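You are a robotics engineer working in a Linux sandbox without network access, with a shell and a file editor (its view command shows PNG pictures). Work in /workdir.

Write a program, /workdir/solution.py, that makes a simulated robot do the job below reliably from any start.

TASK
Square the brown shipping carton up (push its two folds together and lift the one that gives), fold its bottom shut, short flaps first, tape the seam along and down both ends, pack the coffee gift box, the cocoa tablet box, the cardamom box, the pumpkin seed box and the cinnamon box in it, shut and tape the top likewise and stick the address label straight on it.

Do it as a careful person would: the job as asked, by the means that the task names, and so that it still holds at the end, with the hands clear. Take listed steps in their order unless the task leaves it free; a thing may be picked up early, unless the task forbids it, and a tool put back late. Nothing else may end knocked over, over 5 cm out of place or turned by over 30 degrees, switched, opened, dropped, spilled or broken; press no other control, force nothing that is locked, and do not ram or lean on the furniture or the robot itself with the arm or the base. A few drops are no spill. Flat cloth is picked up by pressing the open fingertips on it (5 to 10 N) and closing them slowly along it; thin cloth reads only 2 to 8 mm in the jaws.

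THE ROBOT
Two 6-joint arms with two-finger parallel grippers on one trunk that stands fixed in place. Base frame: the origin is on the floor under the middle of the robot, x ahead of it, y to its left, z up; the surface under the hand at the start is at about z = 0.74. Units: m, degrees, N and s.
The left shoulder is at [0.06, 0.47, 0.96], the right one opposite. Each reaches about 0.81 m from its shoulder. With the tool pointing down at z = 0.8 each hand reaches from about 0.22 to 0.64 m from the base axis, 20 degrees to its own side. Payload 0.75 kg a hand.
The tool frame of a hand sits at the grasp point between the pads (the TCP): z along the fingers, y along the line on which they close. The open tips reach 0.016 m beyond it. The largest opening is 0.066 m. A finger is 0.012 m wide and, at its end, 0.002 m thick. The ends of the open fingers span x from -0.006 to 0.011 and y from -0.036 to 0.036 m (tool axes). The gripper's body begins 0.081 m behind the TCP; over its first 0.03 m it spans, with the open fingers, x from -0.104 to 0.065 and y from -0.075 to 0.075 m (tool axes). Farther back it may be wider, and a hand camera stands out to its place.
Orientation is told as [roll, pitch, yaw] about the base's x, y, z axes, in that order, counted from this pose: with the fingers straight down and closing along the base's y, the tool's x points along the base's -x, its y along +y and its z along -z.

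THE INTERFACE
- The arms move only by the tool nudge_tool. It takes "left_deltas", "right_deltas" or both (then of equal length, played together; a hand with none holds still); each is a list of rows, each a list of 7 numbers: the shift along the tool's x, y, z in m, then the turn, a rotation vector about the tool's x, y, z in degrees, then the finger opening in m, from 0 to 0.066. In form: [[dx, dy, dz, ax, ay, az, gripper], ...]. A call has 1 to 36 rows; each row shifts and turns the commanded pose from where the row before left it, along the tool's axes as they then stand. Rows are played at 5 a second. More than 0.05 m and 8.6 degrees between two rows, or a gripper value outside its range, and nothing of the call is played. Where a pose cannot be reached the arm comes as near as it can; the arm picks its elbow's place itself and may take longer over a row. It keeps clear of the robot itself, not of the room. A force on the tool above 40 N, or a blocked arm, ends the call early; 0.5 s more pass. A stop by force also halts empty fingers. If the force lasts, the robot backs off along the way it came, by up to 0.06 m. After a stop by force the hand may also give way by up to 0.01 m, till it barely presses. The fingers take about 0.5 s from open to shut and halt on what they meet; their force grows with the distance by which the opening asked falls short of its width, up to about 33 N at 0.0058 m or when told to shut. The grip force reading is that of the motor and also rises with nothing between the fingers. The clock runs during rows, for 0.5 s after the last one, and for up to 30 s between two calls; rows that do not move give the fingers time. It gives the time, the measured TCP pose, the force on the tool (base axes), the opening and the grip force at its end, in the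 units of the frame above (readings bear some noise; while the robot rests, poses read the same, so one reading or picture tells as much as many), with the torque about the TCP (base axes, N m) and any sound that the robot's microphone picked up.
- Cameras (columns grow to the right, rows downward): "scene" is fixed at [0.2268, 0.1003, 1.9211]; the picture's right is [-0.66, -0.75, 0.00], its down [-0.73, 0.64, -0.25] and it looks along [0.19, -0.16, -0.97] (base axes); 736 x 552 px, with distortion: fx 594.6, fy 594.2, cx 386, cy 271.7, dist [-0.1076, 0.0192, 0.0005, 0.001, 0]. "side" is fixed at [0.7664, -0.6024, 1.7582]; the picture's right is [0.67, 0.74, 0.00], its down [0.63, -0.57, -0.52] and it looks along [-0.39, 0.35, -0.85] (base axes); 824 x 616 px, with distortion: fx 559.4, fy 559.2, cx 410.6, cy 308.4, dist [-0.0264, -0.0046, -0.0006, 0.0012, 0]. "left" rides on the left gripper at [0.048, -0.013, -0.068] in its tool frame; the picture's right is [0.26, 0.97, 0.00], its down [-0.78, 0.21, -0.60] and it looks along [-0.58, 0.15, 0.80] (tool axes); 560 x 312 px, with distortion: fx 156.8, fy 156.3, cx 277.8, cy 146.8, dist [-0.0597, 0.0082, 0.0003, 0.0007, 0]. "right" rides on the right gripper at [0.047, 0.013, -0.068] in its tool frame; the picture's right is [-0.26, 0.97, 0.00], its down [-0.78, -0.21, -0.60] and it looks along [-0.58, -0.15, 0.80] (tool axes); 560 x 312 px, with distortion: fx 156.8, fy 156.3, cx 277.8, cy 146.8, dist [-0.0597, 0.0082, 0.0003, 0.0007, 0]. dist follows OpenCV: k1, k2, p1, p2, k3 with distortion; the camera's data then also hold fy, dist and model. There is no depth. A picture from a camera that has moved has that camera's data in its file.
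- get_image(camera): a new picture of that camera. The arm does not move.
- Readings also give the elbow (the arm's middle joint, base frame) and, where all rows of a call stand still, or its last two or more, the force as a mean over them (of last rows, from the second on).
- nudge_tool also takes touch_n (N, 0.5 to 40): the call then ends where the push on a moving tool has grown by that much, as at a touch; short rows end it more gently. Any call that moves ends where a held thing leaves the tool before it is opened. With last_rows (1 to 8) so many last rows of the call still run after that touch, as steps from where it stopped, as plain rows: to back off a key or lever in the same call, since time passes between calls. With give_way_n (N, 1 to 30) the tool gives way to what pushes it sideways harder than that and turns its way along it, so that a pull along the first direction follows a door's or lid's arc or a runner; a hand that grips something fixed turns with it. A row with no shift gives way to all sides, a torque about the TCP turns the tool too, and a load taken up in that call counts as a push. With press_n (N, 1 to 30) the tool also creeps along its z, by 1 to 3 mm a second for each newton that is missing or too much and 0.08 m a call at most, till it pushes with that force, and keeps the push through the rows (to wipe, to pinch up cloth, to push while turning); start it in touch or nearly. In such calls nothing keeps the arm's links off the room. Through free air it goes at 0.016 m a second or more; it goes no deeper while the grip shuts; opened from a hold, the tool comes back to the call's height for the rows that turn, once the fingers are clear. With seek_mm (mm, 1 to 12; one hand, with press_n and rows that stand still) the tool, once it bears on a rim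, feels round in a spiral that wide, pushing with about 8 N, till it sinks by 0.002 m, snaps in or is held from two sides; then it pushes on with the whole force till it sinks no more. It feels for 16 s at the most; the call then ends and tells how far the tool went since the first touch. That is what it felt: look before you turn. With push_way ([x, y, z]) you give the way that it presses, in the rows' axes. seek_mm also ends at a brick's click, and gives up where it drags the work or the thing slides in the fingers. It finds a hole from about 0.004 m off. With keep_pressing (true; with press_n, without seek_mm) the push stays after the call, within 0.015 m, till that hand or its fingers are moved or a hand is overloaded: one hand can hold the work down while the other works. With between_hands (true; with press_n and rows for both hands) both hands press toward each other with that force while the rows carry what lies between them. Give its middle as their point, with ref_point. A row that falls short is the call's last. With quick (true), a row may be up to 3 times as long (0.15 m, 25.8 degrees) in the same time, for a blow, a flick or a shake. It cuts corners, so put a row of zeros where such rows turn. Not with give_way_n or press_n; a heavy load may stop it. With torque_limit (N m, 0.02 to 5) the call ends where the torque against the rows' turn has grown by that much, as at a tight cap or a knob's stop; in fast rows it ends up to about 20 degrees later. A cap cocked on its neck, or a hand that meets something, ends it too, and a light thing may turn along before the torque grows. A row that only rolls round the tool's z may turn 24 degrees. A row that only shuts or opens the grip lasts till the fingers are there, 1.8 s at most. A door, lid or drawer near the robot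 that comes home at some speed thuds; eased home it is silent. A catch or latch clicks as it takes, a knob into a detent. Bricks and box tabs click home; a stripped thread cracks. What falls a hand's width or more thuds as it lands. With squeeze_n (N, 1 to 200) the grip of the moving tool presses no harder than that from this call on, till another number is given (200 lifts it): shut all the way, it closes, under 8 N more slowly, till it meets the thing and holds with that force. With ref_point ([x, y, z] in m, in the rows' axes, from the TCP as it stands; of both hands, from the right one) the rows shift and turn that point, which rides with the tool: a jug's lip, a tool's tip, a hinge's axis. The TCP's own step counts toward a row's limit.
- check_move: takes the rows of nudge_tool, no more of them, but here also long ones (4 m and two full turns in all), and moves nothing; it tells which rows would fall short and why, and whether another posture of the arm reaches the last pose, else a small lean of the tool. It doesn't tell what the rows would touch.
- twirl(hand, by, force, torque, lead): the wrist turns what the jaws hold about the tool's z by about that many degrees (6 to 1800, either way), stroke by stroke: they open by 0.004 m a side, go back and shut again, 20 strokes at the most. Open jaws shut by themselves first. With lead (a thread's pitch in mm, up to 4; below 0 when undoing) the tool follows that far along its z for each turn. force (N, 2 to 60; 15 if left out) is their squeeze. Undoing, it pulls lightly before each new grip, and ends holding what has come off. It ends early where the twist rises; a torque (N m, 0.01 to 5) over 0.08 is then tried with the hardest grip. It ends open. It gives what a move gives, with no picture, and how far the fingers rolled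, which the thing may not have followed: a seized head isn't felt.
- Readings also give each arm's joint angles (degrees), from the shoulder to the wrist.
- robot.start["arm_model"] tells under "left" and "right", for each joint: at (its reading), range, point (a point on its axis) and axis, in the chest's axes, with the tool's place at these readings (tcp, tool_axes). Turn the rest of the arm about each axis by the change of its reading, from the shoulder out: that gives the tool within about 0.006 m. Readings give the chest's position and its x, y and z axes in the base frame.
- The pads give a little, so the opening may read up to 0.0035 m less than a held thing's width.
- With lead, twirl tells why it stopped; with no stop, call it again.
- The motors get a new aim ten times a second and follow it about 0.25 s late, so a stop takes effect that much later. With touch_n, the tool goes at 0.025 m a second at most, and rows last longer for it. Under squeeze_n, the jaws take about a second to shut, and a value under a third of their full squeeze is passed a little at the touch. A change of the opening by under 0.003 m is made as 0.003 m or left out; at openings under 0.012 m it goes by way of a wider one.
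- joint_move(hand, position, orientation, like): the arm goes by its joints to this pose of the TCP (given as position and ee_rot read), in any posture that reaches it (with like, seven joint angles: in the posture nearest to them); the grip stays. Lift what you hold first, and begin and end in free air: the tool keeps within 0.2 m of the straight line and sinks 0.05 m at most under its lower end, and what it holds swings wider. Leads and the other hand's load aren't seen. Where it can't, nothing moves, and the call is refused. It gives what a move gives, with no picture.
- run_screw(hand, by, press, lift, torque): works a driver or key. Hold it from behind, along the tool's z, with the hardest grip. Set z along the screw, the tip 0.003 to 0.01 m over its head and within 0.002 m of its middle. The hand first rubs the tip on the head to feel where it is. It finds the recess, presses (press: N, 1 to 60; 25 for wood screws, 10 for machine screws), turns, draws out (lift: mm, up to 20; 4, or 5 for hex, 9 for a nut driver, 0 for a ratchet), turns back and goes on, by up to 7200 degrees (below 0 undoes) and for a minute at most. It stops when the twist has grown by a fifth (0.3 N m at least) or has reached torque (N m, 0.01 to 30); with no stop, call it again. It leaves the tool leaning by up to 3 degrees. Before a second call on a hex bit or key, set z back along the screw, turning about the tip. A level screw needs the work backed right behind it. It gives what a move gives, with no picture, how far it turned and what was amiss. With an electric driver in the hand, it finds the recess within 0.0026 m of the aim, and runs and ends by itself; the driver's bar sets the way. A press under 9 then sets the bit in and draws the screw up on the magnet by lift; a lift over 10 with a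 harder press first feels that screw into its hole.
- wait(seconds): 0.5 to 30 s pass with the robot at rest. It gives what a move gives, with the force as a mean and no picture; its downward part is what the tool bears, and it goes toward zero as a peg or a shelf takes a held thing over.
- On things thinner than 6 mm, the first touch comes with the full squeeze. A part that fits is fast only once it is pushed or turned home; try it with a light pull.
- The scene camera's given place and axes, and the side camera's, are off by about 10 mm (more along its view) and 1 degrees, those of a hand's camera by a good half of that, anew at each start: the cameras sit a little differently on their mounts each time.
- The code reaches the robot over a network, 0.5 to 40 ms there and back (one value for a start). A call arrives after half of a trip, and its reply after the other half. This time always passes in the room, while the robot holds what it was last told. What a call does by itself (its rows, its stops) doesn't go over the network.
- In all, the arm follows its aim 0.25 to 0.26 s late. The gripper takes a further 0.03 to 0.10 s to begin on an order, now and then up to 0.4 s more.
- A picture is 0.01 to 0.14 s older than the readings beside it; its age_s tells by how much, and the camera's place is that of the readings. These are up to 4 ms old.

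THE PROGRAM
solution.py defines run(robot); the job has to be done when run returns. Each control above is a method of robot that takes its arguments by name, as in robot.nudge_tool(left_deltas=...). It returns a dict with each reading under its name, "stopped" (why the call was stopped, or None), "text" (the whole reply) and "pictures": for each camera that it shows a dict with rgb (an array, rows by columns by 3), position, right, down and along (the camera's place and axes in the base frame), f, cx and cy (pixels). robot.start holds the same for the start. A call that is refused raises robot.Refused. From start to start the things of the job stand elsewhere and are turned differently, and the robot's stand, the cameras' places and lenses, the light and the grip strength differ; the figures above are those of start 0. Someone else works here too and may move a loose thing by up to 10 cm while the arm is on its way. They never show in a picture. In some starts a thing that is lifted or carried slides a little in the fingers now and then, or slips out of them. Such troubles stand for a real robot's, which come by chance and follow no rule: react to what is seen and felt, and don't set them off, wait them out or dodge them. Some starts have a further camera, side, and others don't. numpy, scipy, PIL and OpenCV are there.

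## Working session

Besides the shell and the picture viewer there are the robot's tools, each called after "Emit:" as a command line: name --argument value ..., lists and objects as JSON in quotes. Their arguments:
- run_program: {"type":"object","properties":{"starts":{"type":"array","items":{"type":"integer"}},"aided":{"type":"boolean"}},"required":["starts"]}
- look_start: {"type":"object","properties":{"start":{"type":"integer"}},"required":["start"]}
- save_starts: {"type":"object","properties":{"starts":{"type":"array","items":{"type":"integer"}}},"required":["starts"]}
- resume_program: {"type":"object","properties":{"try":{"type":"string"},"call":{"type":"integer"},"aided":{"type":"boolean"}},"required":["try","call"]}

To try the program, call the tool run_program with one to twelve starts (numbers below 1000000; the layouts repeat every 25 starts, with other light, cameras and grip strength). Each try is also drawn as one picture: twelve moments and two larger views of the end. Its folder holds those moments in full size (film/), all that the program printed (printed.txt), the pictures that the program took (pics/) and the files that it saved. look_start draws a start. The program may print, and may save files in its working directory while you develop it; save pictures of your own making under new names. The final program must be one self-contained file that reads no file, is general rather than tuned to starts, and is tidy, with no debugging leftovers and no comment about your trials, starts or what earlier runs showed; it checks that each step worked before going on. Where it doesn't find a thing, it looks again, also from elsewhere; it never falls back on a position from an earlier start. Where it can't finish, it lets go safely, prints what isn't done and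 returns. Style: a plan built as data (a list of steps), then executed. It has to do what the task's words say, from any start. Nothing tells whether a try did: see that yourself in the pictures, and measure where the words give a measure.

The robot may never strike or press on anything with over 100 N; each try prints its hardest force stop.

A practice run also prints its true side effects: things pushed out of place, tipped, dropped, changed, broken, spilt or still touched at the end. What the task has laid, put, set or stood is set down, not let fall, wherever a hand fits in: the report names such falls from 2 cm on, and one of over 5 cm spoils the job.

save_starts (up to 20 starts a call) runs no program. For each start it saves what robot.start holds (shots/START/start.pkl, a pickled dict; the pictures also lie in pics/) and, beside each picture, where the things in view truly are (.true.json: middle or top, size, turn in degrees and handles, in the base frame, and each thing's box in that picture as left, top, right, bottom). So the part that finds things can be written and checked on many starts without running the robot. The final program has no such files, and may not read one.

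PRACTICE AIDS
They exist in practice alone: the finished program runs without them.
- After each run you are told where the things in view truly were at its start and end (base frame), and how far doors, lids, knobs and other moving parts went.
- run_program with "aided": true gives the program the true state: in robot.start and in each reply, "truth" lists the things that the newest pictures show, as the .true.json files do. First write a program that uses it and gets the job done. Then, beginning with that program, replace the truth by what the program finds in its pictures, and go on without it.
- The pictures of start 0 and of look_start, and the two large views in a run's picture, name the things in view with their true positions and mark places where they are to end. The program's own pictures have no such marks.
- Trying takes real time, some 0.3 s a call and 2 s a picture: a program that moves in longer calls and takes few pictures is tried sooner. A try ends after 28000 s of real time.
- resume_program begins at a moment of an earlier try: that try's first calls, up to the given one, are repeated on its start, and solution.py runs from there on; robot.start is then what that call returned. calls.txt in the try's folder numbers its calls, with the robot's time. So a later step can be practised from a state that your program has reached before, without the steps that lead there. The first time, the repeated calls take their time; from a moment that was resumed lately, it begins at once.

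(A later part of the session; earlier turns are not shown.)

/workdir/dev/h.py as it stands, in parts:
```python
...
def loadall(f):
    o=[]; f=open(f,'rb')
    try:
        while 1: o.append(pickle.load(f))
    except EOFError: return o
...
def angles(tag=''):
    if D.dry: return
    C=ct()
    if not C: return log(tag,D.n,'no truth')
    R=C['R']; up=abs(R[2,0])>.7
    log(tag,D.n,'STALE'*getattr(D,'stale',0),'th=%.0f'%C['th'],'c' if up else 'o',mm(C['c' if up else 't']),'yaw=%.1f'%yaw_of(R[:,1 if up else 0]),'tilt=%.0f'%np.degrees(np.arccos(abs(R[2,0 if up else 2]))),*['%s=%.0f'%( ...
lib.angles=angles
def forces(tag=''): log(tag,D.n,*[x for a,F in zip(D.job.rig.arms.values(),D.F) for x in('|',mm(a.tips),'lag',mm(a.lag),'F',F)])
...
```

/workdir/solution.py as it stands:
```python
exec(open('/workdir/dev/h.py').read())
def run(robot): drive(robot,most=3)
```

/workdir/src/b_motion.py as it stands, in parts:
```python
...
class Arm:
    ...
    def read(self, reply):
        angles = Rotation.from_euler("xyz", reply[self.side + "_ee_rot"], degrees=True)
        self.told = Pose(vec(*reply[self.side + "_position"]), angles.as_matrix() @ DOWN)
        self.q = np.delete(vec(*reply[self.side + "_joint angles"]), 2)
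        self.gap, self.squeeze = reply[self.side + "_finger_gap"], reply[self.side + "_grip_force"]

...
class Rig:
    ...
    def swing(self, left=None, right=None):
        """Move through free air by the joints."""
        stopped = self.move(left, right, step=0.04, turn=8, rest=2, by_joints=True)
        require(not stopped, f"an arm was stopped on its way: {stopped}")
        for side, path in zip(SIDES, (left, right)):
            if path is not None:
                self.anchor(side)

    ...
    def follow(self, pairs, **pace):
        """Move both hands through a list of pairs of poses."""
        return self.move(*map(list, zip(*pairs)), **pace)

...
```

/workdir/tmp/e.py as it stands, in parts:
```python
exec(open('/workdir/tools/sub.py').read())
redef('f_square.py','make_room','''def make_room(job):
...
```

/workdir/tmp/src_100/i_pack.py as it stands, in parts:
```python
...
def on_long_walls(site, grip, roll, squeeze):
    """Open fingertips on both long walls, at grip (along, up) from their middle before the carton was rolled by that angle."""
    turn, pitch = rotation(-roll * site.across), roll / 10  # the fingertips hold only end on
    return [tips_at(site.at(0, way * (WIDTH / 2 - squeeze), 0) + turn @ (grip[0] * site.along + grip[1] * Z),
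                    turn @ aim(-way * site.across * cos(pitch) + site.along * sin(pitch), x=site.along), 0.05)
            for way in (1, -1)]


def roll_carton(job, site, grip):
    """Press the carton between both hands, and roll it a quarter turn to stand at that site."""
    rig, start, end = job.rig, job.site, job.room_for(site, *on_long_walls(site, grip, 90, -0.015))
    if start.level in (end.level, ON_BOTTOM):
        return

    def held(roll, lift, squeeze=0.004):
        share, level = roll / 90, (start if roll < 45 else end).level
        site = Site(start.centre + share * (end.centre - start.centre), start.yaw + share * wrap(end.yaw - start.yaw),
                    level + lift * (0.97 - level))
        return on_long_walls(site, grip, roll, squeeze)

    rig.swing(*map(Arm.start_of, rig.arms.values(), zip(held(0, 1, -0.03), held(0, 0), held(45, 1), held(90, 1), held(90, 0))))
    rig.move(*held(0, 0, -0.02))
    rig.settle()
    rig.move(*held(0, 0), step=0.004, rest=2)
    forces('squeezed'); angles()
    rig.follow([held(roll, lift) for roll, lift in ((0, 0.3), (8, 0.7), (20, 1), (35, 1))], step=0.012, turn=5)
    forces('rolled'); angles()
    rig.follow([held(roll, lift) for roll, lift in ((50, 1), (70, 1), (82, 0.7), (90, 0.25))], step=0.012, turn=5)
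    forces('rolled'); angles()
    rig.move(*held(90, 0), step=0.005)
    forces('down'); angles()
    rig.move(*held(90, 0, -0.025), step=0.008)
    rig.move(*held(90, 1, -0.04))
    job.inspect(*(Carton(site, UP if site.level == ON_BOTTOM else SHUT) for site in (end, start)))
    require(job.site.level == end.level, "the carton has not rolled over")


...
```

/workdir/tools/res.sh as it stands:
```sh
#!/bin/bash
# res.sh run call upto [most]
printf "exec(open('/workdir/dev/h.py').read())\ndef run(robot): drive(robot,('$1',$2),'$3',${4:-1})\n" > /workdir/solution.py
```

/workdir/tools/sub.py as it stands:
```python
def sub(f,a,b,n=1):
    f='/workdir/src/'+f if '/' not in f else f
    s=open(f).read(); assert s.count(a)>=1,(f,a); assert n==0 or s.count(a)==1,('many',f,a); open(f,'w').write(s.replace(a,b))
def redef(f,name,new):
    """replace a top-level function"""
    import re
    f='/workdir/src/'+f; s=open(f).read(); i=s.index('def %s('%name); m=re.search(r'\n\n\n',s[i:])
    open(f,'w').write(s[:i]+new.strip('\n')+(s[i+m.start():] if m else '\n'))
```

```bash
cd /workdir; python tools/brief.py 105 8 | cut -c1-900
```

```text
== 105_start1
  @ roll_carton 189
     rolled 195 | [470 52 991] lag [10 11 -3] F [20 2 -5] | [405 -114 991] lag [3 -4 -3] F [-1 -9 -6]
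      195 th=92 c [428 -25 968] yaw=159.0 tilt=35 bb=90 fb=90 lb=92 rb=92 lag [10 11 -3] [3 -4 -3]
     rolled 196 | [426 67 928] lag [12 12 14] F [6 10 8] | [368 -103 921] lag [4 -4 7] F [0 -9 9]
      196 th=92 c [380 -11 919] yaw=160.3 tilt=45 bb=90 fb=90 lb=91 rb=91 lag [12 12 14] [4 -4 7]
     down 197 | [428 67 899] lag [14 12 12] F [0 13 8] | [367 -102 892] lag [3 -4 5] F [-9 -14 10]
      197 th=92 o [351 -93 917] yaw=-17.0 tilt=88 bb=90 fb=90 lb=90 rb=90 lag [14 12 12] [3 -4 5]
      seen 203 [431 52] [183 88 88 89 90 90] err [196 101] yaw 2.2 th -3.9 match 0.25 0.06 0.00
      seen 203 [494 33] [175 94 94 90 90 90] err [259 82] yaw -6.0 th 2.2 match 0.21 0.10 0.07
     TROUBLE 203 roll_carton the carton does not look as it should
     at 203 th=92 o [235 -49 833] yaw=0.5 tilt=88 bb=90 rb=90 lag [-5 1 1] [-2 -3 1]
  @ review 210
     PRINT Trouble: the carton does not look as it should
     done 0s 210 STALE th=92 o [235 -49 833] yaw=0.5 tilt=88 bb=90 rb=90 lag [-5 -3 0] [-3 0 1]
      seen 214 [255 39] [183 88 1 13 3 1] err [20 88] yaw 2.1 th -4.2 match 0.34 0.09 0.15
      seen 214 [251 37] [183 88 17 17 25 33] err [16 86] yaw 2.0 th -4.1 match 0.33 0.09 0.17
      seen 214 [251 37] [182 88 13 17 90 90] err [16 86] yaw 1.9 th -3.9 match 0.27 0.07 0.18
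      seen 214 [258 37] [182 96 83 88 82 93] err [23 86] yaw 1.3 th 4.2 match 0.47 0.07 0.14
     TROUBLE 214 review the carton does not look as it should
     at 214 th=92 o [235 -49 833] yaw=0.5 tilt=88 bb=90 rb=90 lag [-3 2 -1] [-1 -2 -2]
  @ review 221
     PRINT Trouble: the carton does not look as it should
     done 0s 221 STALE th=92 o [235 -49 833] yaw=0.5 tilt=88 bb=90 rb=90 lag [-6 -3 0] [-2 1 1]
      seen 225 [256 39] [182 88 2 7 4 1] err [21 88] yaw 1.9 th -4.1 match 0.34 0.10 0.14
      seen 225 [251 35] [182 89 26 15 46 34] err [16 84] yaw 1.1 th -3.1 match 0.31 0.13 0.13
      seen 225 [251 37] [182 88 17 19 90 90] err [16 86] yaw 1.9 th -3.7 match 0.25 0.12 0.14
      seen 225 [258 37] [182 96 83 88 90 93] err [23 86] yaw 1.1 th 4.3 match 0.41 0.08 0.14
     TROUBLE 225 review the carton does not look as it should
     at 225 th=92 o [235 -49 833] yaw=0.5 tilt=88 bb=90 rb=90 lag [-4 2 -2] [0 -2 -2]
    | last let_go
== 105_start2
   open_carton:STOP 51 row 7 (left hand):  40 N ;  orange [0.14 0.14 0.15 0.15]; tape_near_end:SND 417 snap rip; label 0.95 [-3 39] 0.56; The carton is done | last rub_label
== 105_start5
    orange [0.13 0.14 0.15 0.16]; pack_box_coco:STOP 241 row 2 (left hand):  44 N ; pack_box_coco:STOP 242 row 4 (left hand):  57 N 
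  @ pack_box_coco 232
      confirm 232 coff scene 0.00
     done 6s 232 th=92 c [397 5 792] yaw=-21.6 lag [-3 0 0] [5 0 5]
      confirm 238 coco hand 0.92
      over 238 coco [526 408] 54 err [-1 0] 0.6 match 0.53
     STOP 241 stopped in row 2 (left hand): the force on the tool passed its limit at 44 N (the readings
     STOP 242 stopped in row 4 (left hand): the force on the tool passed its limit at 57 N (the readings
      coco lifted 244 hand [11 -4 46] tilt 0 lag [2 3 -15] gap 0.0
     TROUBLE 244 pack_box_coco the cocoa tablet box is not between the fingers
     at 244 th=92 c [397 5 792] yaw=-21.7 bb=90 rb=90 lag [-1 4 -15] [5 0 6]
   pack_box_coco:STOP 265 row 4 (left hand):  49 N 
  @ pack_box_coco 255
      seen 254 [446 -19] [156 98 84 89 85 91] err [49 -24] yaw -2.4 th 5.9 match 0.15 0.17 0.16
      confirm 254 coco scene 0.52
     done 12s 255 STALE th=92 c [397 5 792] yaw=-21.7 rb=90 lag [-1 0 0] [5 -1 0]
      confirm 261 coco hand 0.92
      over 261 coco [526 408] 53 err [0 1] 0.2 match 0.50
     STOP 265 stopped in row 4 (left hand): the force on the tool passed its limit at 49 N (the readings
      coco lifted 267 hand [12 0 53] tilt 0 lag [-1 2 -8] gap 0.0
     TROUBLE 267 pack_box_coco the cocoa tablet box is not between the fingers
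     at 267 th=92 c [397 5 792] yaw=-21.7 bb=90 lb=90 rb=90 lag [2 2 -8] [4 -1 0]
   pack_box_coco:STOP 283 row 4 (left hand):  50 N 
  @ pack_box_coco 275
      seen 274 [453 -21] [156 96 84 91 85 91] err [56 -26] yaw -2.5 th 3.9 match 0.22 0.21 0.17
      confirm 274 coco scene 0.51
     done 10s 275 STALE th=92 c [397 5 792] yaw=-21.7 rb=90 lag [-1 -1 1] [5 -2 0]
      confirm 279 coco hand 0.92
      over 279 coco [525 408] 53 err [-1 1] 0.5 match 0.59
     STOP 283 stopped in row 4 (left hand): the force on the tool passed its limit at 50 N (the readings
      coco lifted 285 hand [8 -2 54] tilt 0 lag [1 0 -7] gap 0.0
     TROUBLE 285 pack_box_coco the cocoa tablet box is not between the fingers
     at 285 th=92 c [397 5 792] yaw=-21.7 bb=90 lb=90 rb=90 lag [-1 0 -7] [5 -2 -1]
    | last let_go
```

```bash
cd /workdir; grep -n -A12 "MARK 189" runs/105_start1/log.txt | cut -c1-170; for r in 105_start2 100_start1 100_start0 105_start5; do echo $r; grep -A10 "MARK.*roll_carton" runs/$r/log.txt | grep -E "^(squeezed|rolled|down| [0-9])" | cut -c1-130; done; ls runs/105_start1/film
```

```text
113:MARK 189 roll_carton
114-squeezed 194 | [493  41 885] lag [ 8  9 -3] F [20  0 -7] | [ 424 -124  889] lag [ 3 -6  1] F [-10 -13   6]
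115- 194  th=92 c [437 -31 877] yaw=157.2 tilt=0 bb=90 fb=90 lb=92 rb=92 lag [ 8  9 -3] [ 3 -6  1]
116-rolled 195 | [470  52 991] lag [10 11 -3] F [20  2 -5] | [ 405 -114  991] lag [ 3 -4 -3] F [-1 -9 -6]
117- 195  th=92 c [428 -25 968] yaw=159.0 tilt=35 bb=90 fb=90 lb=92 rb=92 lag [10 11 -3] [ 3 -4 -3]
118-rolled 196 | [426  67 928] lag [12 12 14] F [ 6 10  8] | [ 368 -103  921] lag [ 4 -4  7] F [ 0 -9  9]
119- 196  th=92 c [380 -11 919] yaw=160.3 tilt=45 bb=90 fb=90 lb=91 rb=91 lag [12 12 14] [ 4 -4  7]
120-down 197 | [428  67 899] lag [14 12 12] F [ 0 13  8] | [ 367 -102  892] lag [ 3 -4  5] F [ -9 -14  10]
121- 197  th=92 o [351 -93 917] yaw=-17.0 tilt=88 bb=90 fb=90 lb=90 rb=90 lag [14 12 12] [ 3 -4  5]
122-  seen 203 [431  52] [183  88  88  89  90  90] err [196 101] yaw 2.2 th -3.9 match 0.25 0.06 0.00
123-  seen 203 [494  33] [175  94  94  90  90  90] err [259  82] yaw -6.0 th 2.2 match 0.21 0.10 0.07
124-TROUBLE 203 roll_carton the carton does not look as it should
125-at 203  th=92 o [235 -49 833] yaw=0.5 tilt=88 bb=90 rb=90 lag [-5  1  1] [-2 -3  1]
105_start2
squeezed 200 | [495  43 887] lag [10  9 -1] F [-7 14  5] | [ 430 -124  889] lag [ 3 -6  1] F [-11 -15   9]
 200  th=92 c [441 -32 876] yaw=159.3 tilt=0 bb=90 fb=90 lb=92 rb=92 lag [10  9 -1] [ 3 -6  1]
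rolled 201 | [474  52 987] lag [13 11 -7] F [14  5 -3] | [ 409 -115  989] lag [ 3 -4 -5] F [ 5 -6 -9]
 201  th=92 c [432 -28 967] yaw=159.8 tilt=35 bb=90 fb=90 lb=92 rb=92 lag [13 11 -7] [ 3 -4 -5]
rolled 202 | [427  66 911] lag [12 11 -3] F [ 7 12  3] | [ 368 -103  912] lag [ 4 -5 -1] F [  0 -10   4]
 202  th=92 o [ 384 -105  896] yaw=-18.8 tilt=89 bb=90 fb=90 lb=90 rb=90 lag [12 11 -3] [ 4 -5 -1]
down 203 | [426  65 887] lag [12  9  0] F [-7 17  7] | [ 367 -104  884] lag [ 4 -6 -3] F [-10 -19   7]
 203  th=92 o [ 382 -106  867] yaw=-18.8 tilt=89 bb=90 fb=90 lb=90 rb=90 lag [12  9  0] [ 4 -6 -3]
squeezed 214 | [477  50 887] lag [ 9 11  0] F [-6 16  3] | [ 418 -119  891] lag [ 5 -5  4] F [-11 -16   9]
 214  th=92 o [ 386 -104  867] yaw=-18.7 tilt=89 bb=90 fb=90 rb=90 lag [ 9 11  0] [ 5 -5  4]
rolled 215 | [ 456   55 1008] lag [12 12 -3] F [18  2 -4] | [ 387 -111 1010] lag [ 1 -3 -1] F [ 7 -4 -5]
 215  th=92 o [ 377 -102  971] yaw=-21.6 tilt=89 bb=90 fb=90 rb=90 lag [12 12 -3] [ 1 -3 -1]
rolled 216 | [410  65 877] lag [11 11  4] F [ 7 10  3] | [336 -98 872] lag [ 1 -3 -1] F [ -9 -16   8]
 216  th=92 c [386 -20 827] yaw=-22.4 tilt=18 bb=90 fb=90 rb=90 lag [11 11  4] [ 1 -3 -1]
down 217 | [410  64 832] lag [11  9  3] F [-6 18  4] | [336 -98 826] lag [ 1 -3 -2] F [ -8 -17  10]
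 217  th=92 c [398 -26 796] yaw=-22.9 tilt=2 bb=90 fb=90 rb=90 lag [11  9  3] [ 1 -3 -2]
100_start1
squeezed 208 | [496  40 889] lag [10 10  1] F [-8 13  4] | [ 426 -124  892] lag [ 4 -5  4] F [-11 -14   6]
 208  th=92 c [440 -31 876] yaw=157.5 tilt=0 bb=90 fb=90 lb=92 rb=92 lag [10 10  1] [ 4 -5  4]
rolled 209 | [474  49 987] lag [14  9 -7] F [19  2 -4] | [ 406 -117  993] lag [ 3 -5 -1] F [-1 -9 -8]
 209  th=92 c [432 -29 965] yaw=159.5 tilt=35 bb=90 fb=90 lb=92 rb=92 lag [14  9 -7] [ 3 -5 -1]
rolled 210 | [427  66 911] lag [13 11 -2] F [6 8 3] | [ 366 -102  913] lag [ 3 -4  0] F [ 1 -8  4]
 210  th=92 o [ 386 -105  893] yaw=-18.1 tilt=89 bb=90 fb=90 lb=90 rb=90 lag [13 11 -2] [ 3 -4  0]
down 211 | [428  65 891] lag [13  9  4] F [-7 17  8] | [ 366 -104  886] lag [ 2 -5  0] F [-10 -16   6]
 211  th=92 o [ 387 -106  866] yaw=-18.2 tilt=89 bb=90 fb=90 lb=90 rb=90 lag [13  9  4] [ 2 -5  0]
squeezed 222 | [478  48 887] lag [9 8 0] F [-12  16   7] | [ 423 -122  890] lag [ 6 -9  3] F [-10 -16   8]
 222  th=92 o [ 391 -106  869] yaw=-17.9 tilt=89 bb=90 fb=90 rb=90 lag [9 8 0] [ 6 -9  3]
rolled 223 | [ 455   49 1005] lag [11 10 -6] F [18  2 -4] | [ 390 -118 1010] lag [ 2 -6 -2] F [ 6 -4 -3]
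 223  th=92 o [ 378 -108  970] yaw=-20.4 tilt=90 bb=90 fb=90 rb=90 lag [11 10 -6] [ 2 -6 -2]
rolled 224 | [410  53 871] lag [11  9 -2] F [ 4 10  2] | [ 335 -109  870] lag [-1 -5 -3] F [ -5 -10   8]
 224  th=92 c [386 -32 823] yaw=-22.3 tilt=16 bb=90 fb=90 rb=90 lag [11  9 -2] [-1 -5 -3]
down 225 | [410  53 827] lag [11  9 -2] F [-6 17  7] | [ 334 -109  828] lag [-1 -4 -1] F [-10 -13  10]
 225  th=92 c [398 -38 792] yaw=-22.6 tilt=0 bb=90 fb=90 rb=90 lag [11  9 -2] [-1 -4 -1]
100_start0
squeezed 226 | [491  42 891] lag [11 11  3] F [-6 14  5] | [ 422 -124  888] lag [ 3 -5  0] F [-10 -14   6]
 226  th=92 c [436 -33 876] yaw=158.2 tilt=0 bb=90 fb=90 lb=92 rb=92 lag [11 11  3] [ 3 -5  0]
rolled 227 | [470  52 989] lag [12 12 -5] F [18  3 -4] | [ 404 -116  989] lag [ 4 -5 -5] F [ 0 -9 -8]
 227  th=92 c [428 -29 967] yaw=159.9 tilt=35 bb=90 fb=90 lb=92 rb=92 lag [12 12 -5] [ 4 -5 -5]
rolled 228 | [425  68 913] lag [11 13  0] F [ 5 11  3] | [ 368 -103  911] lag [ 4 -5 -2] F [ 2 -9  3]
 228  th=92 o [ 383 -104  896] yaw=-18.7 tilt=89 bb=90 fb=90 lb=90 rb=90 lag [11 13  0] [ 4 -5 -2]
down 229 | [425  67 889] lag [11 11  2] F [-7 17  6] | [ 367 -105  882] lag [ 4 -6 -4] F [ -8 -16   4]
 229  th=92 o [ 383 -105  867] yaw=-18.8 tilt=89 bb=90 fb=90 lb=90 rb=90 lag [11 11  2] [ 4 -6 -4]
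squeezed 239 | [476  50 886] lag [10 12 -1] F [-10  18   5] | [ 416 -121  890] lag [ 6 -6  3] F [-11 -16   9]
 239  th=92 o [ 387 -106  867] yaw=-18.6 tilt=89 bb=90 fb=90 rb=90 lag [10 12 -1] [ 6 -6  3]
rolled 240 | [ 455   67 1004] lag [13 13 -7] F [19  4 -5] | [ 387 -100 1013] lag [ 4 -3  2] F [ 4 -7 -5]
 240  th=92 o [377 -93 975] yaw=-19.3 tilt=89 bb=90 fb=90 rb=90 lag [13 13 -7] [ 4 -3  2]
rolled 241 | [409  97 873] lag [10 12  0] F [3 9 3] | [334 -68 870] lag [-1 -3 -3] F [ -8 -14   6]
 241  th=92 c [384  11 826] yaw=-21.5 tilt=17 bb=90 fb=90 rb=90 lag [10 12  0] [-1 -3 -3]
down 242 | [410  96 829] lag [11 12  0] F [-4 14  5] | [333 -67 823] lag [-2 -2 -6] F [-10 -15   8]
 242  th=92 c [396   5 794] yaw=-22.3 tilt=1 bb=90 fb=90 rb=90 lag [11 12  0] [-2 -2 -6]
105_start5
squeezed 192 | [486  51 892] lag [11 13  4] F [-10  14   1] | [ 420 -115  889] lag [ 2 -2  1] F [ -9 -12   6]
 192  th=92 c [432 -23 877] yaw=158.7 tilt=0 bb=90 fb=90 lb=92 rb=92 lag [11 13  4] [ 2 -2  1]
rolled 193 | [466  58 996] lag [11 14  2] F [19  4 -4] | [ 402 -109  992] lag [ 2 -1 -3] F [ 5 -5 -6]
 193  th=92 c [426 -22 970] yaw=158.4 tilt=35 bb=90 fb=90 lb=92 rb=92 lag [11 14  2] [ 2 -1 -3]
rolled 194 | [425  68 922] lag [11 12  9] F [ 6 11  3] | [ 368 -103  912] lag [ 5 -4 -2] F [  1 -10   4]
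 194  th=92 o [ 386 -103  894] yaw=-18.8 tilt=86 bb=90 fb=90 lb=90 rb=90 lag [11 12  9] [ 5 -4 -2]
down 195 | [424  68 893] lag [10 12  6] F [-8 16  5] | [ 367 -103  884] lag [ 3 -4 -3] F [ -7 -15   6]
 195  th=92 o [ 384 -103  866] yaw=-19.3 tilt=87 bb=90 fb=90 lb=90 rb=90 lag [10 12  6] [ 3 -4 -3]
squeezed 205 | [470  54 886] lag [ 6 10 -1] F [-2 11  3] | [ 417 -117  891] lag [ 3 -7  4] F [-10 -15   9]
 205  th=92 o [ 384 -102  868] yaw=-17.5 tilt=89 bb=90 fb=90 rb=90 lag [ 6 10 -1] [ 3 -7  4]
rolled 206 | [ 455   71 1003] lag [10 13 -8] F [17  3 -4] | [ 392  -97 1006] lag [ 2 -3 -5] F [ 6 -6 -6]
 206  th=92 o [380 -88 967] yaw=-20.2 tilt=89 bb=90 fb=90 rb=90 lag [10 13 -8] [ 2 -3 -5]
rolled 207 | [418  95 873] lag [ 9 11  0] F [5 9 3] | [345 -69 871] lag [-1 -4 -2] F [ -9 -14   7]
 207  th=92 c [387  12 829] yaw=-22.7 tilt=19 bb=90 fb=90 rb=90 lag [ 9 11  0] [-1 -4 -2]
down 208 | [416  96 829] lag [ 7 12  1] F [-5 14  5] | [345 -68 824] lag [ 0 -3 -5] F [-10 -16   8]
 208  th=92 c [401   8 797] yaw=-22.5 tilt=3 bb=90 fb=90 rb=90 lag [ 7 12  1] [ 0 -3 -5]
00_0s.png
01_42s.png
02_76s.png
03_114s.png
04_141s.png
05_173s.png
06_216s.png
07_256s.png
08_298s.png
09_393s.png
10_473s.png
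11_545s.png
```

View /workdir/runs/105_start5/fit238.jpg

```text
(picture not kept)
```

```bash
cd /workdir; cat tools/calls.py; python - <<'EOF'
exec(open('/workdir/dev/h.py').read())
for run,a in (('105_start1',194),('100_start1',208),('105_start5',192),('105_start2',200)):
    R={n:r for n,k,r in loadall('/workdir/runs/%s/replies.pkl'%run)}
    for n in range(a,a+4):
        r=R[n]; print(run,n,r['time_s'],np.round(r['left_joint angles']).astype(int),np.round(r['right_joint angles']).astype(int),r['left_finger_gap'],r['right_finger_gap'],r['stopped'])
EOF
grep -h "confirm .* scene 0.[0-4]" runs/09[4-9]*/log.txt runs/10*/log.txt | wc -l; for d in runs/09[4-9]* runs/10*; do grep -H "confirm .* scene 0.[0-4]" $d/log.txt | tr -s ' ' | cut -d/ -f2- | sed 's/\/log.txt://' | awk '{printf "%s %s %s; ", $1,$3,$4}'; done
```

```text
"""python tools/calls.py run from to [thing...]: tips, forces and truth per call"""
exec(open('/workdir/dev/h.py').read())
run=os.path.basename(glob.glob('/workdir/runs/%s*'%sys.argv[1])[0]); a,b=map(int,sys.argv[2:4]); D.record=False; D.out=sys.stdout
n0=max(m[0] for m in loadall('/workdir/runs/%s/marks.pkl'%run) if m[0]<=a); restore(None,run,n0); job=D.job
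for n,k,r in loadall('/workdir/runs/%s/replies.pkl'%run):
    if not(n0<n<=b and r): continue
    take(r)
    if n<a or 'left_position' not in r: continue
    o=[]
    for arm in job.rig.arms.values(): arm.read(r); o+=['|',mm(arm.tips),'F',vec(*r[arm.side+'_contact_force']).round().astype(int),'%.4f'%arm.gap]
    for name in sys.argv[4:]:
        if name=='carton': C=ct(); o+=['th %.0f'%C['th'],mm(C['t']),'%.0f tilt %.0f'%(yaw_of(C['R'][:,0]),np.degrees(np.arccos(np.abs(C['R'][2]).max())))] if C else []; continue
        for key,t in D.truth.items():
            if name in key: o+=[mm(mine(t['centre'])),t['yaw'],t.get('tilt')]
    print(n,k[:5],*o,r.get('stopped') or '')
105_start1 194 469.6 [ 23  65   0  54  93  86 -30] [ 28  34   0 126 -39 -74 102] 0.0504 0.0502 None
105_start1 195 473.2 [ 23  48   0  65  91  87 -59] [ 28  14   0 127 -50 -60  84] 0.0504 0.0498 None
105_start1 196 477.4 [  24   40    0   90   92   77 -132] [ 34  19   0 133 -42 -60  18] 0.0504 0.05 None
105_start1 197 479.4 [  24   44    0   90   92   77 -134] [ 34  25   0 133 -40 -64  14] 0.0508 0.0498 None
100_start1 208 470.9 [ 23  65   0  53  93  86 -30] [ 27  33   0 126 -39 -74 103] 0.0504 0.05 None
100_start1 209 474.5 [ 23  49   0  63  91  86 -58] [ 28  13   0 127 -51 -60  85] 0.0504 0.0498 None
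100_start1 210 478.7 [  24   42    0   89   90   76 -132] [ 34  20   0 133 -42 -59  18] 0.0504 0.0498 None
100_start1 211 480.7 [  24   44    0   89   92   76 -134] [ 34  25   0 133 -40 -63  14] 0.051 0.0498 None
105_start5 192 474.3 [ 23  60   0  62  93  85 -31] [ 28  35   0 125 -42 -76 104] 0.0505 0.0498 None
105_start5 193 477.9 [ 23  44   0  70  91  85 -57] [ 28  14   0 127 -52 -62  86] 0.0498 0.0495 None
105_start5 194 482.1 [  25   40    0   90   90   76 -128] [ 34  21   0 133 -43 -61  19] 0.0502 0.0495 None
105_start5 195 484.1 [  25   43    0   90   90   76 -131] [ 34  26   0 133 -41 -65  15] 0.0505 0.0495 None
105_start2 200 469.4 [ 24  62   0  60  92  86 -33] [ 28  35   0 124 -45 -72 100] 0.0498 0.0498 None
105_start2 201 473.1 [ 24  46   0  69  89  86 -61] [ 29  16   0 125 -55 -59  82] 0.0502 0.0495 None
105_start2 202 477.2 [  25   41    0   91   89   77 -133] [ 36  21   0 133 -44 -58  13] 0.0502 0.0495 None
105_start2 203 479.2 [  25   44    0   91   89   77 -135] [ 35  27   0 132 -42 -62   9] 0.0502 0.0495 None
146
094_start22 4 tape; 094_start22 4 addr; 094_start22 4 coff; 094_start22 4 card; 094_start22 4 pump; 094_start22 4 cinn; 094_start22 4 coco; 094_start24 4 tape; 094_start24 4 addr; 094_start24 4 coff; 094_start24 4 card; 094_start24 4 pump; 094_start24 4 cinn; 094_start24 4 coco; 094_start4 4 tape; 094_start4 4 addr; 094_start4 4 coff; 094_start4 4 card; 094_start4 4 pump; 094_start4 4 cinn; 094_start4 4 coco; 095_start4 4 tape; 095_start4 4 addr; 095_start4 4 coff; 095_start4 4 card; 095_start4 4 pump; 095_start4 4 cinn; 095_start4 4 coco; 095_start4 234 coff; 095_start4 253 coco; 095_start4 271 card; 095_start4 292 pump; 095_start5 4 tape; 095_start5 4 addr; 095_start5 4 coff; 095_start5 4 card; 095_start5 4 pump; 095_start5 4 cinn; 095_start5 4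 coco; 095_start7 4 tape; 095_start7 4 addr; 095_start7 4 coff; 095_start7 4 card; 095_start7 4 pump; 095_start7 4 cinn; 095_start7 4 coco; 096_start13 4 tape; 096_start13 4 addr; 096_start13 4 coff; 096_start13 4 card; 096_start13 4 pump; 096_start13 4 cinn; 096_start13 4 coco; 096_start13 31 card; 096_start13 249 coff; 096_start13 269 coco; 096_start13 286 card; 096_start13 303 pump; 096_start13 321 cinn; 096_start5 4 tape; 096_start5 4 addr; 096_start5 4 coff; 096_start5 4 card; 096_start5 4 pump; 096_start5 4 cinn; 096_start5 4 coco; 096_start7 4 tape; 096_start7 4 addr; 096_start7 4 coff; 096_start7 4 card; 096_start7 4 pump; 096_start7 4 cinn; 096_start7 4 coco; 096_start7 122 coco; 096_start7 235 coff; 096_start7 254 coco; 096_start7 274 card; 096_start7 297 pump; 096_start7 317 cinn; 100_start0 4 tape; 100_start0 4 addr; 100_start0 4 coff; 100_start0 4 card; 100_start0 4 pump; 100_start0 4 cinn; 100_start0 4 coco; 100_start0 266 coff; 100_start0 283 coco; 100_start0 301 card; 100_start0 321 pump; 100_start0 343 cinn; 100_start1 4 tape; 100_start1 4 addr; 100_start1 4 coff; 100_start1 4 card; 100_start1 4 pump; 100_start1 4 cinn; 100_start1 4 coco; 100_start1 264 coff; 100_start1 282 coco; 100_start1 301 card; 100_start1 320 pump; 100_start1 337 cinn; 100_start2 4 tape; 100_start2 4 addr; 100_start2 4 coff; 100_start2 4 card; 100_start2 4 pump; 100_start2 4 cinn; 100_start2 4 coco; 100_start5 4 tape; 100_start5 4 addr; 100_start5 4 coff; 100_start5 4 card; 100_start5 4 pump; 100_start5 4 cinn; 100_start5 4 coco; 105_start1 4 tape; 105_start1 4 addr; 105_start1 4 coff; 105_start1 4 card; 105_start1 4 pump; 105_start1 4 cinn; 105_start1 4 coco; 105_start2 4 tape; 105_start2 4 addr; 105_start2 4 coff; 105_start2 4 card; 105_start2 4 pump; 105_start2 4 cinn; 105_start2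 4 coco; 105_start2 255 coff; 105_start2 272 coco; 105_start2 292 card; 105_start2 312 pump; 105_start2 332 cinn; 105_start5 4 tape; 105_start5 4 addr; 105_start5 4 coff; 105_start5 4 card; 105_start5 4 pump; 105_start5 4 cinn; 105_start5 4 coco; 105_start5 47 coco; 105_start5 59 coco; 105_start5 232 coff; 
```

```bash
cd /workdir; python - <<'EOF'
exec(open('/workdir/tools/sub.py').read())
sub('i_pack.py','''    rig.follow([held(roll, lift) for roll, lift in ((50, 1), (70, 1), (82, 0.7), (90, 0.25))], step=0.012, turn=5)
''','''    for roll, lift in ((50, 1), (70, 1), (82, 0.7)):
        rig.follow([held(roll, lift)], step=0.012, turn=5, rest=0); forces('rolled %d' % roll); angles()
    rig.follow([held(90, 0.25)], step=0.012, turn=5)
''')
EOF
tools/res.sh 105_start1 189 roll_carton
```

```text
(no output)
```

Emit:
resume_program --try "105_start1" --call 189 --aided true

```text
start 1: the program ran to its end; ended at 490 s after 17 calls; force stops 0; side effects: none; picture: runs/106_start1/film.png
truly, at the start (base frame, m): brown shipping carton middle [0.441, 0.017, 0.742], turned -90.0 degrees; coffee gift box middle [0.525, 0.216, 0.76], turned -79.0 degrees; brown shipping carton inside top [0.396, 0.017, 0.828], turned -90.0 degrees; cocoa tablet box middle [0.59, 0.426, 0.758], turned 82.0 degrees; cardamom box middle [0.403, 0.319, 0.755], turned 40.0 degrees; pumpkin seed box middle [0.46, -0.545, 0.756], turned 85.0 degrees; cinnamon box middle [0.633, -0.53, 0.754], turned -90.0 degrees; address label middle [0.705, 0.259, 0.815], turned -93.0 degrees; brown shipping carton back bottom flap middle [0.346, -0.153, 0.752], turned to 0.0 degrees (shut 90.0, open 0.0); brown shipping carton left wall middle [0.441, 0.052, 0.749], turned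 to 2.0 degrees (shut 90.0, open 0.0); brown shipping carton right bottom flap middle [0.35, -0.188, 0.745], turned to -0.0 degrees (shut 90.0, open 0.0); brown shipping carton left bottom flap middle [0.351, 0.052, 0.749], turned to 0.0 degrees (shut 90.0, open 0.0); brown shipping carton back wall middle [0.44, -0.153, 0.752], turned to 178.0 degrees (shut 90.0, open 0.0); brown shipping carton left top flap middle [0.531, 0.051, 0.749], turned to 0.0 degrees (shut 90.0, open 0.0); brown shipping carton right wall middle [0.44, -0.189, 0.745], turned to 2.0 degrees (shut 90.0, open 0.0); brown shipping carton front bottom flap middle [0.347, 0.017, 0.742], turned to 0.0 degrees (shut 90.0, open 0.0)
truly, at the end (base frame, m): brown shipping carton middle [0.377, -0.103, 0.864], turned -108.0 degrees; coffee gift box middle [0.525, 0.216, 0.76], turned -79.0 degrees; brown shipping carton inside top [0.361, -0.007, 0.867], turned -108.0 degrees; cocoa tablet box middle [0.59, 0.426, 0.758], turned 82.0 degrees; cardamom box middle [0.403, 0.319, 0.755], turned 40.0 degrees; pumpkin seed box middle [0.46, -0.545, 0.756], turned 85.0 degrees; cinnamon box middle [0.633, -0.53, 0.754], turned -90.0 degrees; address label middle [0.705, 0.259, 0.815], turned -93.0 degrees; brown shipping carton right wall middle [0.402, -0.025, 0.985], turned to 92.0 degrees (shut 90.0, open 0.0); brown shipping carton right bottom flap middle [0.357, -0.011, 0.942], turned to 90.0 degrees (shut 90.0, open 0.0); brown shipping carton front top flap middle [0.466, -0.132, 0.864], turned to 0.2 degrees (shut 90.0, open 0.0); brown shipping carton back wall middle [0.429, 0.062, 0.863], turned to 88.0 degrees (shut 90.0, open 0.0); brown shipping carton back bottom flap middle [0.368,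 0.036, 0.862], turned to 90.2 degrees (shut 90.0, open 0.0); brown shipping carton right top flap middle [0.488, -0.052, 0.985], turned to 0.7 degrees (shut 90.0, open 0.0); brown shipping carton front bottom flap middle [0.342, -0.047, 0.865], turned to 90.2 degrees (shut 90.0, open 0.0); brown shipping carton back top flap middle [0.519, 0.033, 0.863], turned to 1.4 degrees (shut 90.0, open 0.0)
truly, parts that move: brown shipping carton back bottom flap turns from 90 (shut) to 0 (open) degrees: 0 at the start, -4.2 to 90.4 on the way, 90.2 at the end; brown shipping carton left wall turns from 90 (shut) to 0 (open) degrees: 2 at the start, 2 to 135 on the way, 92 at the end; brown shipping carton right bottom flap turns from 90 (shut) to 0 (open) degrees: -0 at the start, -0.1 to 172 on the way, 90 at the end; brown shipping carton left bottom flap turns from 90 (shut) to 0 (open) degrees: 0 at the start, -1.1 to 172 on the way, 90 at the end; brown shipping carton back wall turns from 90 (shut) to 0 (open) degrees: 178 at the start, 45 to 178 on the way, 88 at the end; brown shipping carton left top flap turns from 90 (shut) to 0 (open) degrees: 0 at the start, -1.3 to 0 on the way, -1.1 at the end; brown shipping carton right wall turns from 90 (shut) to 0 (open) degrees: 2 at the start, 2 to 135 on the way, 92 at the end; brown shipping carton front bottom flap turns from 90 (shut) to 0 (open) degrees: 0 at the start, -1.4 to 90.3 on the way, 90.2 at the end
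```

```bash
cd /workdir; cut -c1-140 runs/106*/log.txt
```

```text
MARK 189 roll_carton
squeezed 194 | [490  42 885] lag [ 6 10 -3] F [ 4  8 -2] | [ 424 -123  889] lag [ 4 -6  1] F [-10 -14   6]
 194  th=92 c [437 -30 876] yaw=157.2 tilt=0 bb=90 fb=90 lb=92 rb=92 lag [ 6 10 -3] [ 4 -6  1]
rolled 195 | [469  52 987] lag [ 9 12 -8] F [19  1 -5] | [ 404 -114  991] lag [ 3 -4 -3] F [-3 -8 -6]
 195  th=92 c [428 -25 967] yaw=158.7 tilt=35 bb=90 fb=90 lb=92 rb=92 lag [ 9 12 -8] [ 3 -4 -3]
rolled 50 196 | [458  57 989] lag [10 12 -8] F [18  2 -5] | [ 395 -111  995] lag [ 4 -4 -2] F [ 6 -5 -6]
 196  th=92 o [ 396 -106  971] yaw=-20.7 tilt=89 bb=90 fb=90 lb=92 rb=91 lag [10 12 -8] [ 4 -4 -2]
rolled 70 197 | [441  63 990] lag [10 13 -8] F [16  2 -4] | [ 381 -106  996] lag [ 4 -3 -2] F [ 7 -5 -4]
 197  th=92 o [ 390 -104  972] yaw=-18.9 tilt=89 bb=90 fb=90 lb=91 rb=91 lag [10 13 -8] [ 4 -3 -2]
rolled 82 198 | [430  66 957] lag [ 9 12 -7] F [16  4 -5] | [ 372 -104  965] lag [ 3 -4  1] F [ 0 -8  3]
 198  th=92 o [367 -98 929] yaw=-19.2 tilt=89 bb=90 fb=90 lb=91 rb=91 lag [ 9 12 -7] [ 3 -4  1]
rolled 199 | [423  67 914] lag [ 9 11  1] F [ 6 10  4] | [ 366 -102  911] lag [ 2 -4 -3] F [ 0 -9  3]
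 199  th=92 o [ 376 -100  884] yaw=-16.9 tilt=88 bb=90 fb=90 lb=91 rb=90 lag [ 9 11  1] [ 2 -4 -3]
down 200 | [422  67 889] lag [ 8 11  2] F [-6 18  7] | [ 365 -103  884] lag [ 1 -4 -2] F [-11 -18   7]
 200  th=92 o [ 380 -102  865] yaw=-17.5 tilt=88 bb=90 fb=90 lb=90 rb=90 lag [ 8 11  2] [ 1 -4 -2]
  seen 206 [400 -21] [162  91  90  89  90  90] err [24 82] yaw -0.5 th -1.4 match 0.49 0.71 0.75
  seen 206 [463 -41] [162  93  91  90  90  90] err [87 62] yaw -0.6 th 0.7 match 0.46 0.32 0.40
done 3s 206  th=92 o [ 376 -103  864] yaw=-17.1 tilt=88 bb=90 fb=90 rb=90 lag [-2  2 -1] [-1 -2  0]
MARK 206 end
```

```bash
cd /workdir; python - <<'EOF'
exec(open('/workdir/tools/sub.py').read())
sub('i_pack.py','''    """Open fingertips on both long walls, at grip (along, up) from their middle before the carton was rolled by that angle."""
''','''    """Fingertips on both long walls, at grip (along, up) from their middle before the carton was rolled by that angle.

    The right ones press midway between the left ones, so that both of these bear and the carton cannot swing."""
''')
sub('i_pack.py','''x=site.along), 0.05)
            for way in (1, -1)]''','''x=site.along), gap)
            for way, gap in ((1, 0.064), (-1, 0.014))]''')
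sub('/workdir/dev/h.py',"""'tilt=%.0f'%np.degrees(np.arccos(abs(R[2,0 if up else 2]))),""","""'tilt=%.0f'%np.degrees(np.arccos(abs(R[2,0 if up else 2]))),'roll=%.0f'%np.degrees(np.arccos(-R[2,0])),""")
EOF
tools/res.sh 105_start1 189 move_carton
```

```text
(no output)
```

Emit:
resume_program --try "105_start1" --call 189 --aided true

```text
start 1: the program ran to its end; ended at 546 s after 43 calls; force stops 0; side effects: none; picture: runs/107_start1/film.png
truly, at the start (base frame, m): brown shipping carton middle [0.441, 0.017, 0.742], turned -90.0 degrees; coffee gift box middle [0.525, 0.216, 0.76], turned -79.0 degrees; brown shipping carton inside top [0.396, 0.017, 0.828], turned -90.0 degrees; cocoa tablet box middle [0.59, 0.426, 0.758], turned 82.0 degrees; cardamom box middle [0.403, 0.319, 0.755], turned 40.0 degrees; pumpkin seed box middle [0.46, -0.545, 0.756], turned 85.0 degrees; cinnamon box middle [0.633, -0.53, 0.754], turned -90.0 degrees; address label middle [0.705, 0.259, 0.815], turned -93.0 degrees; brown shipping carton back bottom flap middle [0.346, -0.153, 0.752], turned to 0.0 degrees (shut 90.0, open 0.0); brown shipping carton left wall middle [0.441, 0.052, 0.749], turned to 2.0 degrees (shut 90.0, open 0.0); brown shipping carton right bottom flap middle [0.35, -0.188, 0.745], turned to -0.0 degrees (shut 90.0, open 0.0); brown shipping carton left bottom flap middle [0.351, 0.052, 0.749], turned to 0.0 degrees (shut 90.0, open 0.0); brown shipping carton back wall middle [0.44, -0.153, 0.752], turned to 178.0 degrees (shut 90.0, open 0.0); brown shipping carton left top flap middle [0.531, 0.051, 0.749], turned to 0.0 degrees (shut 90.0, open 0.0); brown shipping carton right wall middle [0.44, -0.189, 0.745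], turned to 2.0 degrees (shut 90.0, open 0.0); brown shipping carton front bottom flap middle [0.347, 0.017, 0.742], turned to 0.0 degrees (shut 90.0, open 0.0)
truly, at the end (base frame, m): brown shipping carton middle [0.37, -0.078, 0.792], turned 158.0 degrees; coffee gift box middle [0.525, 0.216, 0.76], turned -79.0 degrees; brown shipping carton inside top [0.403, 0.003, 0.748], turned 158.0 degrees; cocoa tablet box middle [0.59, 0.426, 0.758], turned 82.0 degrees; cardamom box middle [0.403, 0.319, 0.755], turned 40.0 degrees; pumpkin seed box middle [0.46, -0.545, 0.756], turned 85.0 degrees; cinnamon box middle [0.633, -0.53, 0.754], turned -90.0 degrees; address label middle [0.705, 0.259, 0.815], turned -93.0 degrees; brown shipping carton right top flap middle [0.293, 0.047, 0.882], turned to 0.7 degrees (shut 90.0, open 0.0); brown shipping carton back top flap middle [0.44, 0.08, 0.886], turned to 1.2 degrees (shut 90.0, open 0.0); brown shipping carton front top flap middle [0.371, -0.077, 0.886], turned to 1.4 degrees (shut 90.0, open 0.0); brown shipping carton right wall middle [0.293, 0.047, 0.792], turned to 92.0 degrees (shut 90.0, open 0.0); brown shipping carton back wall middle [0.441, 0.081, 0.792], turned to 88.0 degrees (shut 90.0, open 0.0); brown shipping carton left top flap middle [0.518, -0.044, 0.882], turned to 1.2 degrees (shut 90.0, open 0.0); red tape gun middle [0.555, -0.409, 0.769], turned -8.0 degrees; brown shipping carton right bottom flap middle [0.332, 0.029, 0.746], turned to 89.9 degrees (shut 90.0, open 0.0)
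truly, parts that move: brown shipping carton back bottom flap turns from 90 (shut) to 0 (open) degrees: 0 at the start, 0 to 90.3 on the way, 90.1 at the end; brown shipping carton left wall turns from 90 (shut) to 0 (open) degrees: 2 at the start, 2 to 92 on the way, 92 at the end; brown shipping carton right bottom flap turns from 90 (shut) to 0 (open) degrees: -0 at the start, -0 to 92.1 on the way, 89.9 at the end; brown shipping carton left bottom flap turns from 90 (shut) to 0 (open) degrees: 0 at the start, 0 to 92.2 on the way, 90.1 at the end; brown shipping carton back wall turns from 90 (shut) to 0 (open) degrees: 178 at the start, 88 to 178 on the way, 88 at the end; brown shipping carton left top flap turns from 90 (shut) to 0 (open) degrees: 0 at the start, 0 to 1.2 on the way, 1.2 at the end; brown shipping carton right wall turns from 90 (shut) to 0 (open) degrees: 2 at the start, 2 to 92 on the way, 92 at the end; brown shipping carton front bottom flap turns from 90 (shut) to 0 (open) degrees: 0 at the start, 0 to 90.2 on the way, 90.1 at the end
```

```bash
cd /workdir; cut -c1-140 runs/107*/log.txt | sed 's/ [bflr][bt]=9[0-9]//g'
```

```text
MARK 189 roll_carton
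squeezed 193 | [494  41 887] lag [ 9 10 -1] F [ 5  6 -2] | [ 424 -123  889] lag [ 3 -5  1] F [-10 -13   6]
 193  th=92 c [437 -30 876] yaw=156.7 tilt=0 roll=0 lag [ 9 10 -1] [ 3 -5  1]
rolled 194 | [472  51 989] lag [12 11 -5] F [19  3 -4] | [ 406 -115  991] lag [ 4 -4 -3] F [ 1 -9 -8]
 194  th=92 c [429 -26 966] yaw=158.6 tilt=35 roll=35 lag [12 11 -5] [ 4 -4 -3]
rolled 50 195 | [459  56 991] lag [11 11 -6] F [17  4 -4] | [ 396 -112  992] lag [ 5 -5 -4] F [ 8 -4 -8]
 195  th=92 o [ 398 -107  968] yaw=-19.4 tilt=90 roll=50 lag [11 11 -6] [ 5 -5 -4]
rolled 70 196 | [442  62 990] lag [11 11 -7] F [13  5 -4] | [ 384 -108  993] lag [ 6 -5 -4] F [ 7 -6 -6]
 196  th=92 o [ 393 -106  969] yaw=-18.0 tilt=89 roll=69 lag [11 11 -7] [ 6 -5 -4]
rolled 82 197 | [430  65 957] lag [ 9 11 -7] F [14  5 -5] | [ 375 -105  962] lag [ 6 -5 -2] F [ 1 -8  5]
 197  th=92 o [ 389 -105  940] yaw=-17.0 tilt=88 roll=80 lag [ 9 11 -7] [ 6 -5 -2]
rolled 198 | [424  66 912] lag [10 11 -2] F [ 7 10  3] | [ 369 -104  912] lag [ 5 -5 -2] F [ 2 -8  4]
 198  th=92 o [ 383 -104  889] yaw=-16.9 tilt=89 roll=83 lag [10 11 -2] [ 5 -5 -2]
down 199 | [424  65 890] lag [10  9  3] F [-9 18  9] | [ 367 -104  885] lag [ 3 -6 -2] F [ -9 -18   8]
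 199  th=92 o [ 385 -105  865] yaw=-17.4 tilt=88 roll=90 lag [10  9  3] [ 3 -6 -2]
  seen 205 [407 -25] [161  91  89  89  90  90] err [26 81] yaw -0.3 th -1.5 match 0.52 0.73 0.76
  seen 205 [470 -46] [161  92  89  92  90  90] err [89 59] yaw -0.3 th 0.3 match 0.49 0.36 0.38
done 3s 205  th=92 o [ 381 -106  864] yaw=-18.8 tilt=88 roll=90 lag [ 0  0 -1] [-1 -2  1]
MARK 205 roll_carton
squeezed 208 | [477  51 886] lag [ 9 11 -1] F [-9 16  5] | [ 420 -120  890] lag [ 5 -7  3] F [-10 -16   8]
 208  th=92 o [ 388 -104  866] yaw=-18.2 tilt=89 roll=89 lag [ 9 11 -1] [ 5 -7  3]
rolled 209 | [ 454   51 1004] lag [10 11 -8] F [18  0 -4] | [ 389 -116 1009] lag [ 3 -4 -2] F [ 7 -3 -6]
 209  th=92 o [ 379 -107  968] yaw=-19.4 tilt=90 roll=124 lag [10 11 -8] [ 3 -4 -2]
rolled 50 210 | [ 444   52 1008] lag [12 11 -6] F [18  2 -3] | [ 376 -114 1012] lag [ 4 -4 -2] F [ 8 -3 -5]
 210  th=92 c [409 -29 967] yaw=-19.6 tilt=41 roll=139 lag [12 11 -6] [ 4 -4 -2]
rolled 70 211 | [ 426   54 1006] lag [12 11 -6] F [17  4 -4] | [ 357 -111 1011] lag [ 4 -4 -1] F [ 6 -6 -4]
 211  th=92 c [405 -32 967] yaw=-20.3 tilt=21 roll=159 lag [12 11 -6] [ 4 -4 -1]
rolled 82 212 | [415  55 952] lag [10 12 -4] F [7 8 2] | [ 344 -109  955] lag [ 2 -3 -1] F [ 0 -7  4]
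 212  th=92 c [401 -34 915] yaw=-20.7 tilt=9 roll=171 lag [10 12 -4] [ 2 -3 -1]
rolled 213 | [409  54 871] lag [10 10 -2] F [6 9 2] | [ 336 -109  869] lag [ 0 -4 -4] F [ -6 -12   6]
 213  th=92 c [398 -36 834] yaw=-21.3 tilt=2 roll=178 lag [10 10 -2] [ 0 -4 -4]
down 214 | [408  54 828] lag [ 9 10 -1] F [-7 17  7] | [ 335 -109  826] lag [ 0 -4 -3] F [ -9 -15   8]
 214  th=92 c [399 -37 792] yaw=-21.3 tilt=0 roll=180 lag [ 9 10 -1] [ 0 -4 -3]
  seen 220 [394 -37] [158  88   1  -1   0   2] err [-2  0] yaw -0.6 th -3.9 match 0.72 0.68 0.84
  seen 220 [323 -10] [156  95  87  90  90  89] err [-74  27] yaw -2.4 th 3.4 match 0.55 0.35 0.26
done 3s 220  th=92 c [397 -37 792] yaw=-21.1 tilt=0 roll=180 lag [-1  0  0] [-1 -2 -1]
MARK 220 move_carton
  seen 232 [402   4] [159  87   2   1  -1   3] err [-2  2] yaw 0.1 th -4.9 match 0.71 0.72 0.80
  seen 232 [402   4] [159  87   2   1  -1   3] err [-2  2] yaw 0.1 th -4.9 match 0.69 0.72 0.81
done 2s 232  th=92 c [404   2 792] yaw=-21.5 tilt=0 roll=180 lag [-2  1 -1] [-1  0  0]
MARK 232 end
```

```bash
cd /workdir; python tools/calls.py 105_start5 238 244 cocoa feeder | cut -c1-200; python tools/calls.py 105_start5 263 266 cocoa address| cut -c1-200; python - <<'EOF'
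exec(open('/workdir/dev/h.py').read())
R={n:r for n,k,r in loadall('/workdir/runs/105_start5/replies.pkl')}
for t in R[238]['truth']:
    if 'label' in t['name']: print(t)
EOF
cat dev/shots.py
```

```text
239 nudge | [536 412 800] F [-9  0 21] 0.0630 | [ 295 -350 1080] F [ 0 -1  0] 0.0657 [527 407 758] 143.0 0 [652 412 777] -90.0 0 
240 nudge | [536 411 798] F [-9 -1 32] 0.0627 | [ 295 -350 1080] F [2 0 0] 0.0657 [527 407 758] 143.0 0 [652 412 777] -90.0 0 
241 nudge | [535 412 800] F [-8  1  5] 0.0644 | [ 295 -350 1080] F [2 2 1] 0.0657 [527 407 758] 143.0 0 [652 412 777] -90.0 0 stopped in row 2 (left hand): the force on the tool passed its limit at 44
242 nudge | [536 412 799] F [-7  2  8] 0.0634 | [ 295 -350 1080] F [1 2 0] 0.0657 [527 407 758] 143.0 0 [652 412 777] -90.0 0 stopped in row 4 (left hand): the force on the tool passed its limit at 57
243 nudge | [535 415 784] F [-1  0  3] 0.0000 | [ 295 -350 1080] F [1 2 1] 0.0657 [527 407 758] 143.0 0 [652 412 777] -90.0 0 
244 nudge | [530 418 788] F [-10   0   0] 0.0000 | [ 295 -350 1080] F [1 1 0] 0.0657 [527 407 758] 143.0 0 [652 412 777] -90.0 0 
263 nudge | [531 412 794] F [-20   0  16] 0.0640 | [ 218 -560 1064] F [ 3 -2  2] 0.0657 [527 407 758] 143.0 0 [626 412 815] -90.0 0 
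264 nudge | [532 412 793] F [-8 -2 27] 0.0630 | [ 218 -560 1064] F [ 3 -3  1] 0.0657 [527 407 758] 143.0 0 [626 412 815] -90.0 0 
265 nudge | [532 413 794] F [-10   2   8] 0.0634 | [ 218 -560 1064] F [-1 -1  1] 0.0657 [527 407 758] 143.0 0 [626 412 816] -90.0 0 stopped in row 4 (left hand): the force on the tool passed its limit
266 nudge | [535 415 790] F [-7  1  3] 0.0000 | [ 218 -560 1064] F [0 0 1] 0.0657 [527 407 758] 143.0 0 [626 412 815] -90.0 0 
{'name': 'address label', 'centre': [0.63, 0.41, 0.815], 'size': [0.076, 0.114, 0.0], 'yaw': -90.0, 'tilt': 0, 'foot_top_z': [0.814, 0.816]}
{'name': 'label feeder', 'centre': [0.656, 0.41, 0.777], 'size': [0.12, 0.118, 0.075], 'yaw': -90.0, 'tilt': 0, 'foot_top_z': [0.74, 0.815]}
exec(open('/workdir/dev/h.py').read())
def shot(s):
    r=pickle.load(open('/workdir/shots/%d/start.pkl'%s,'rb')); T={}
    for f in glob.glob('/workdir/shots/%d/pics/*.true.json'%s):
        for t in json.load(open(f))['things']: T[t['name'].replace('brown shipping ','')]=t
    return r,T
def layout(s):
    T={}
    for k in range(s%25,80,25): T.update(shot(k)[1])
    G=json.load(open('/workdir/dev/guns.json'))
    if str(s%25) in G: T.setdefault('red tape gun',G[str(s%25)])
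    return T
def furnish(job,T):
    C=carton_truth(T); job.carton=Carton(Site(flat(C['t']),yaw_of(C['R'][:,0]),LYING,2))
    for n,sh in job.loose.items():
        t=T.get(n) or T.get('red '+n)
        if not t: put(sh,(.39,job.carton.value[1]-.415,3) if 'gun' in n else (.9,.9,0)); continue
        p=t['handles'][0] if 'gun' in n else t['centre']
        put(sh,(p[0],p[1],t['yaw']+(0 if 'gun' in n else 270)))
    job.near_edge=.28
class Still:
    def __init__(s,r): s.start=r
```

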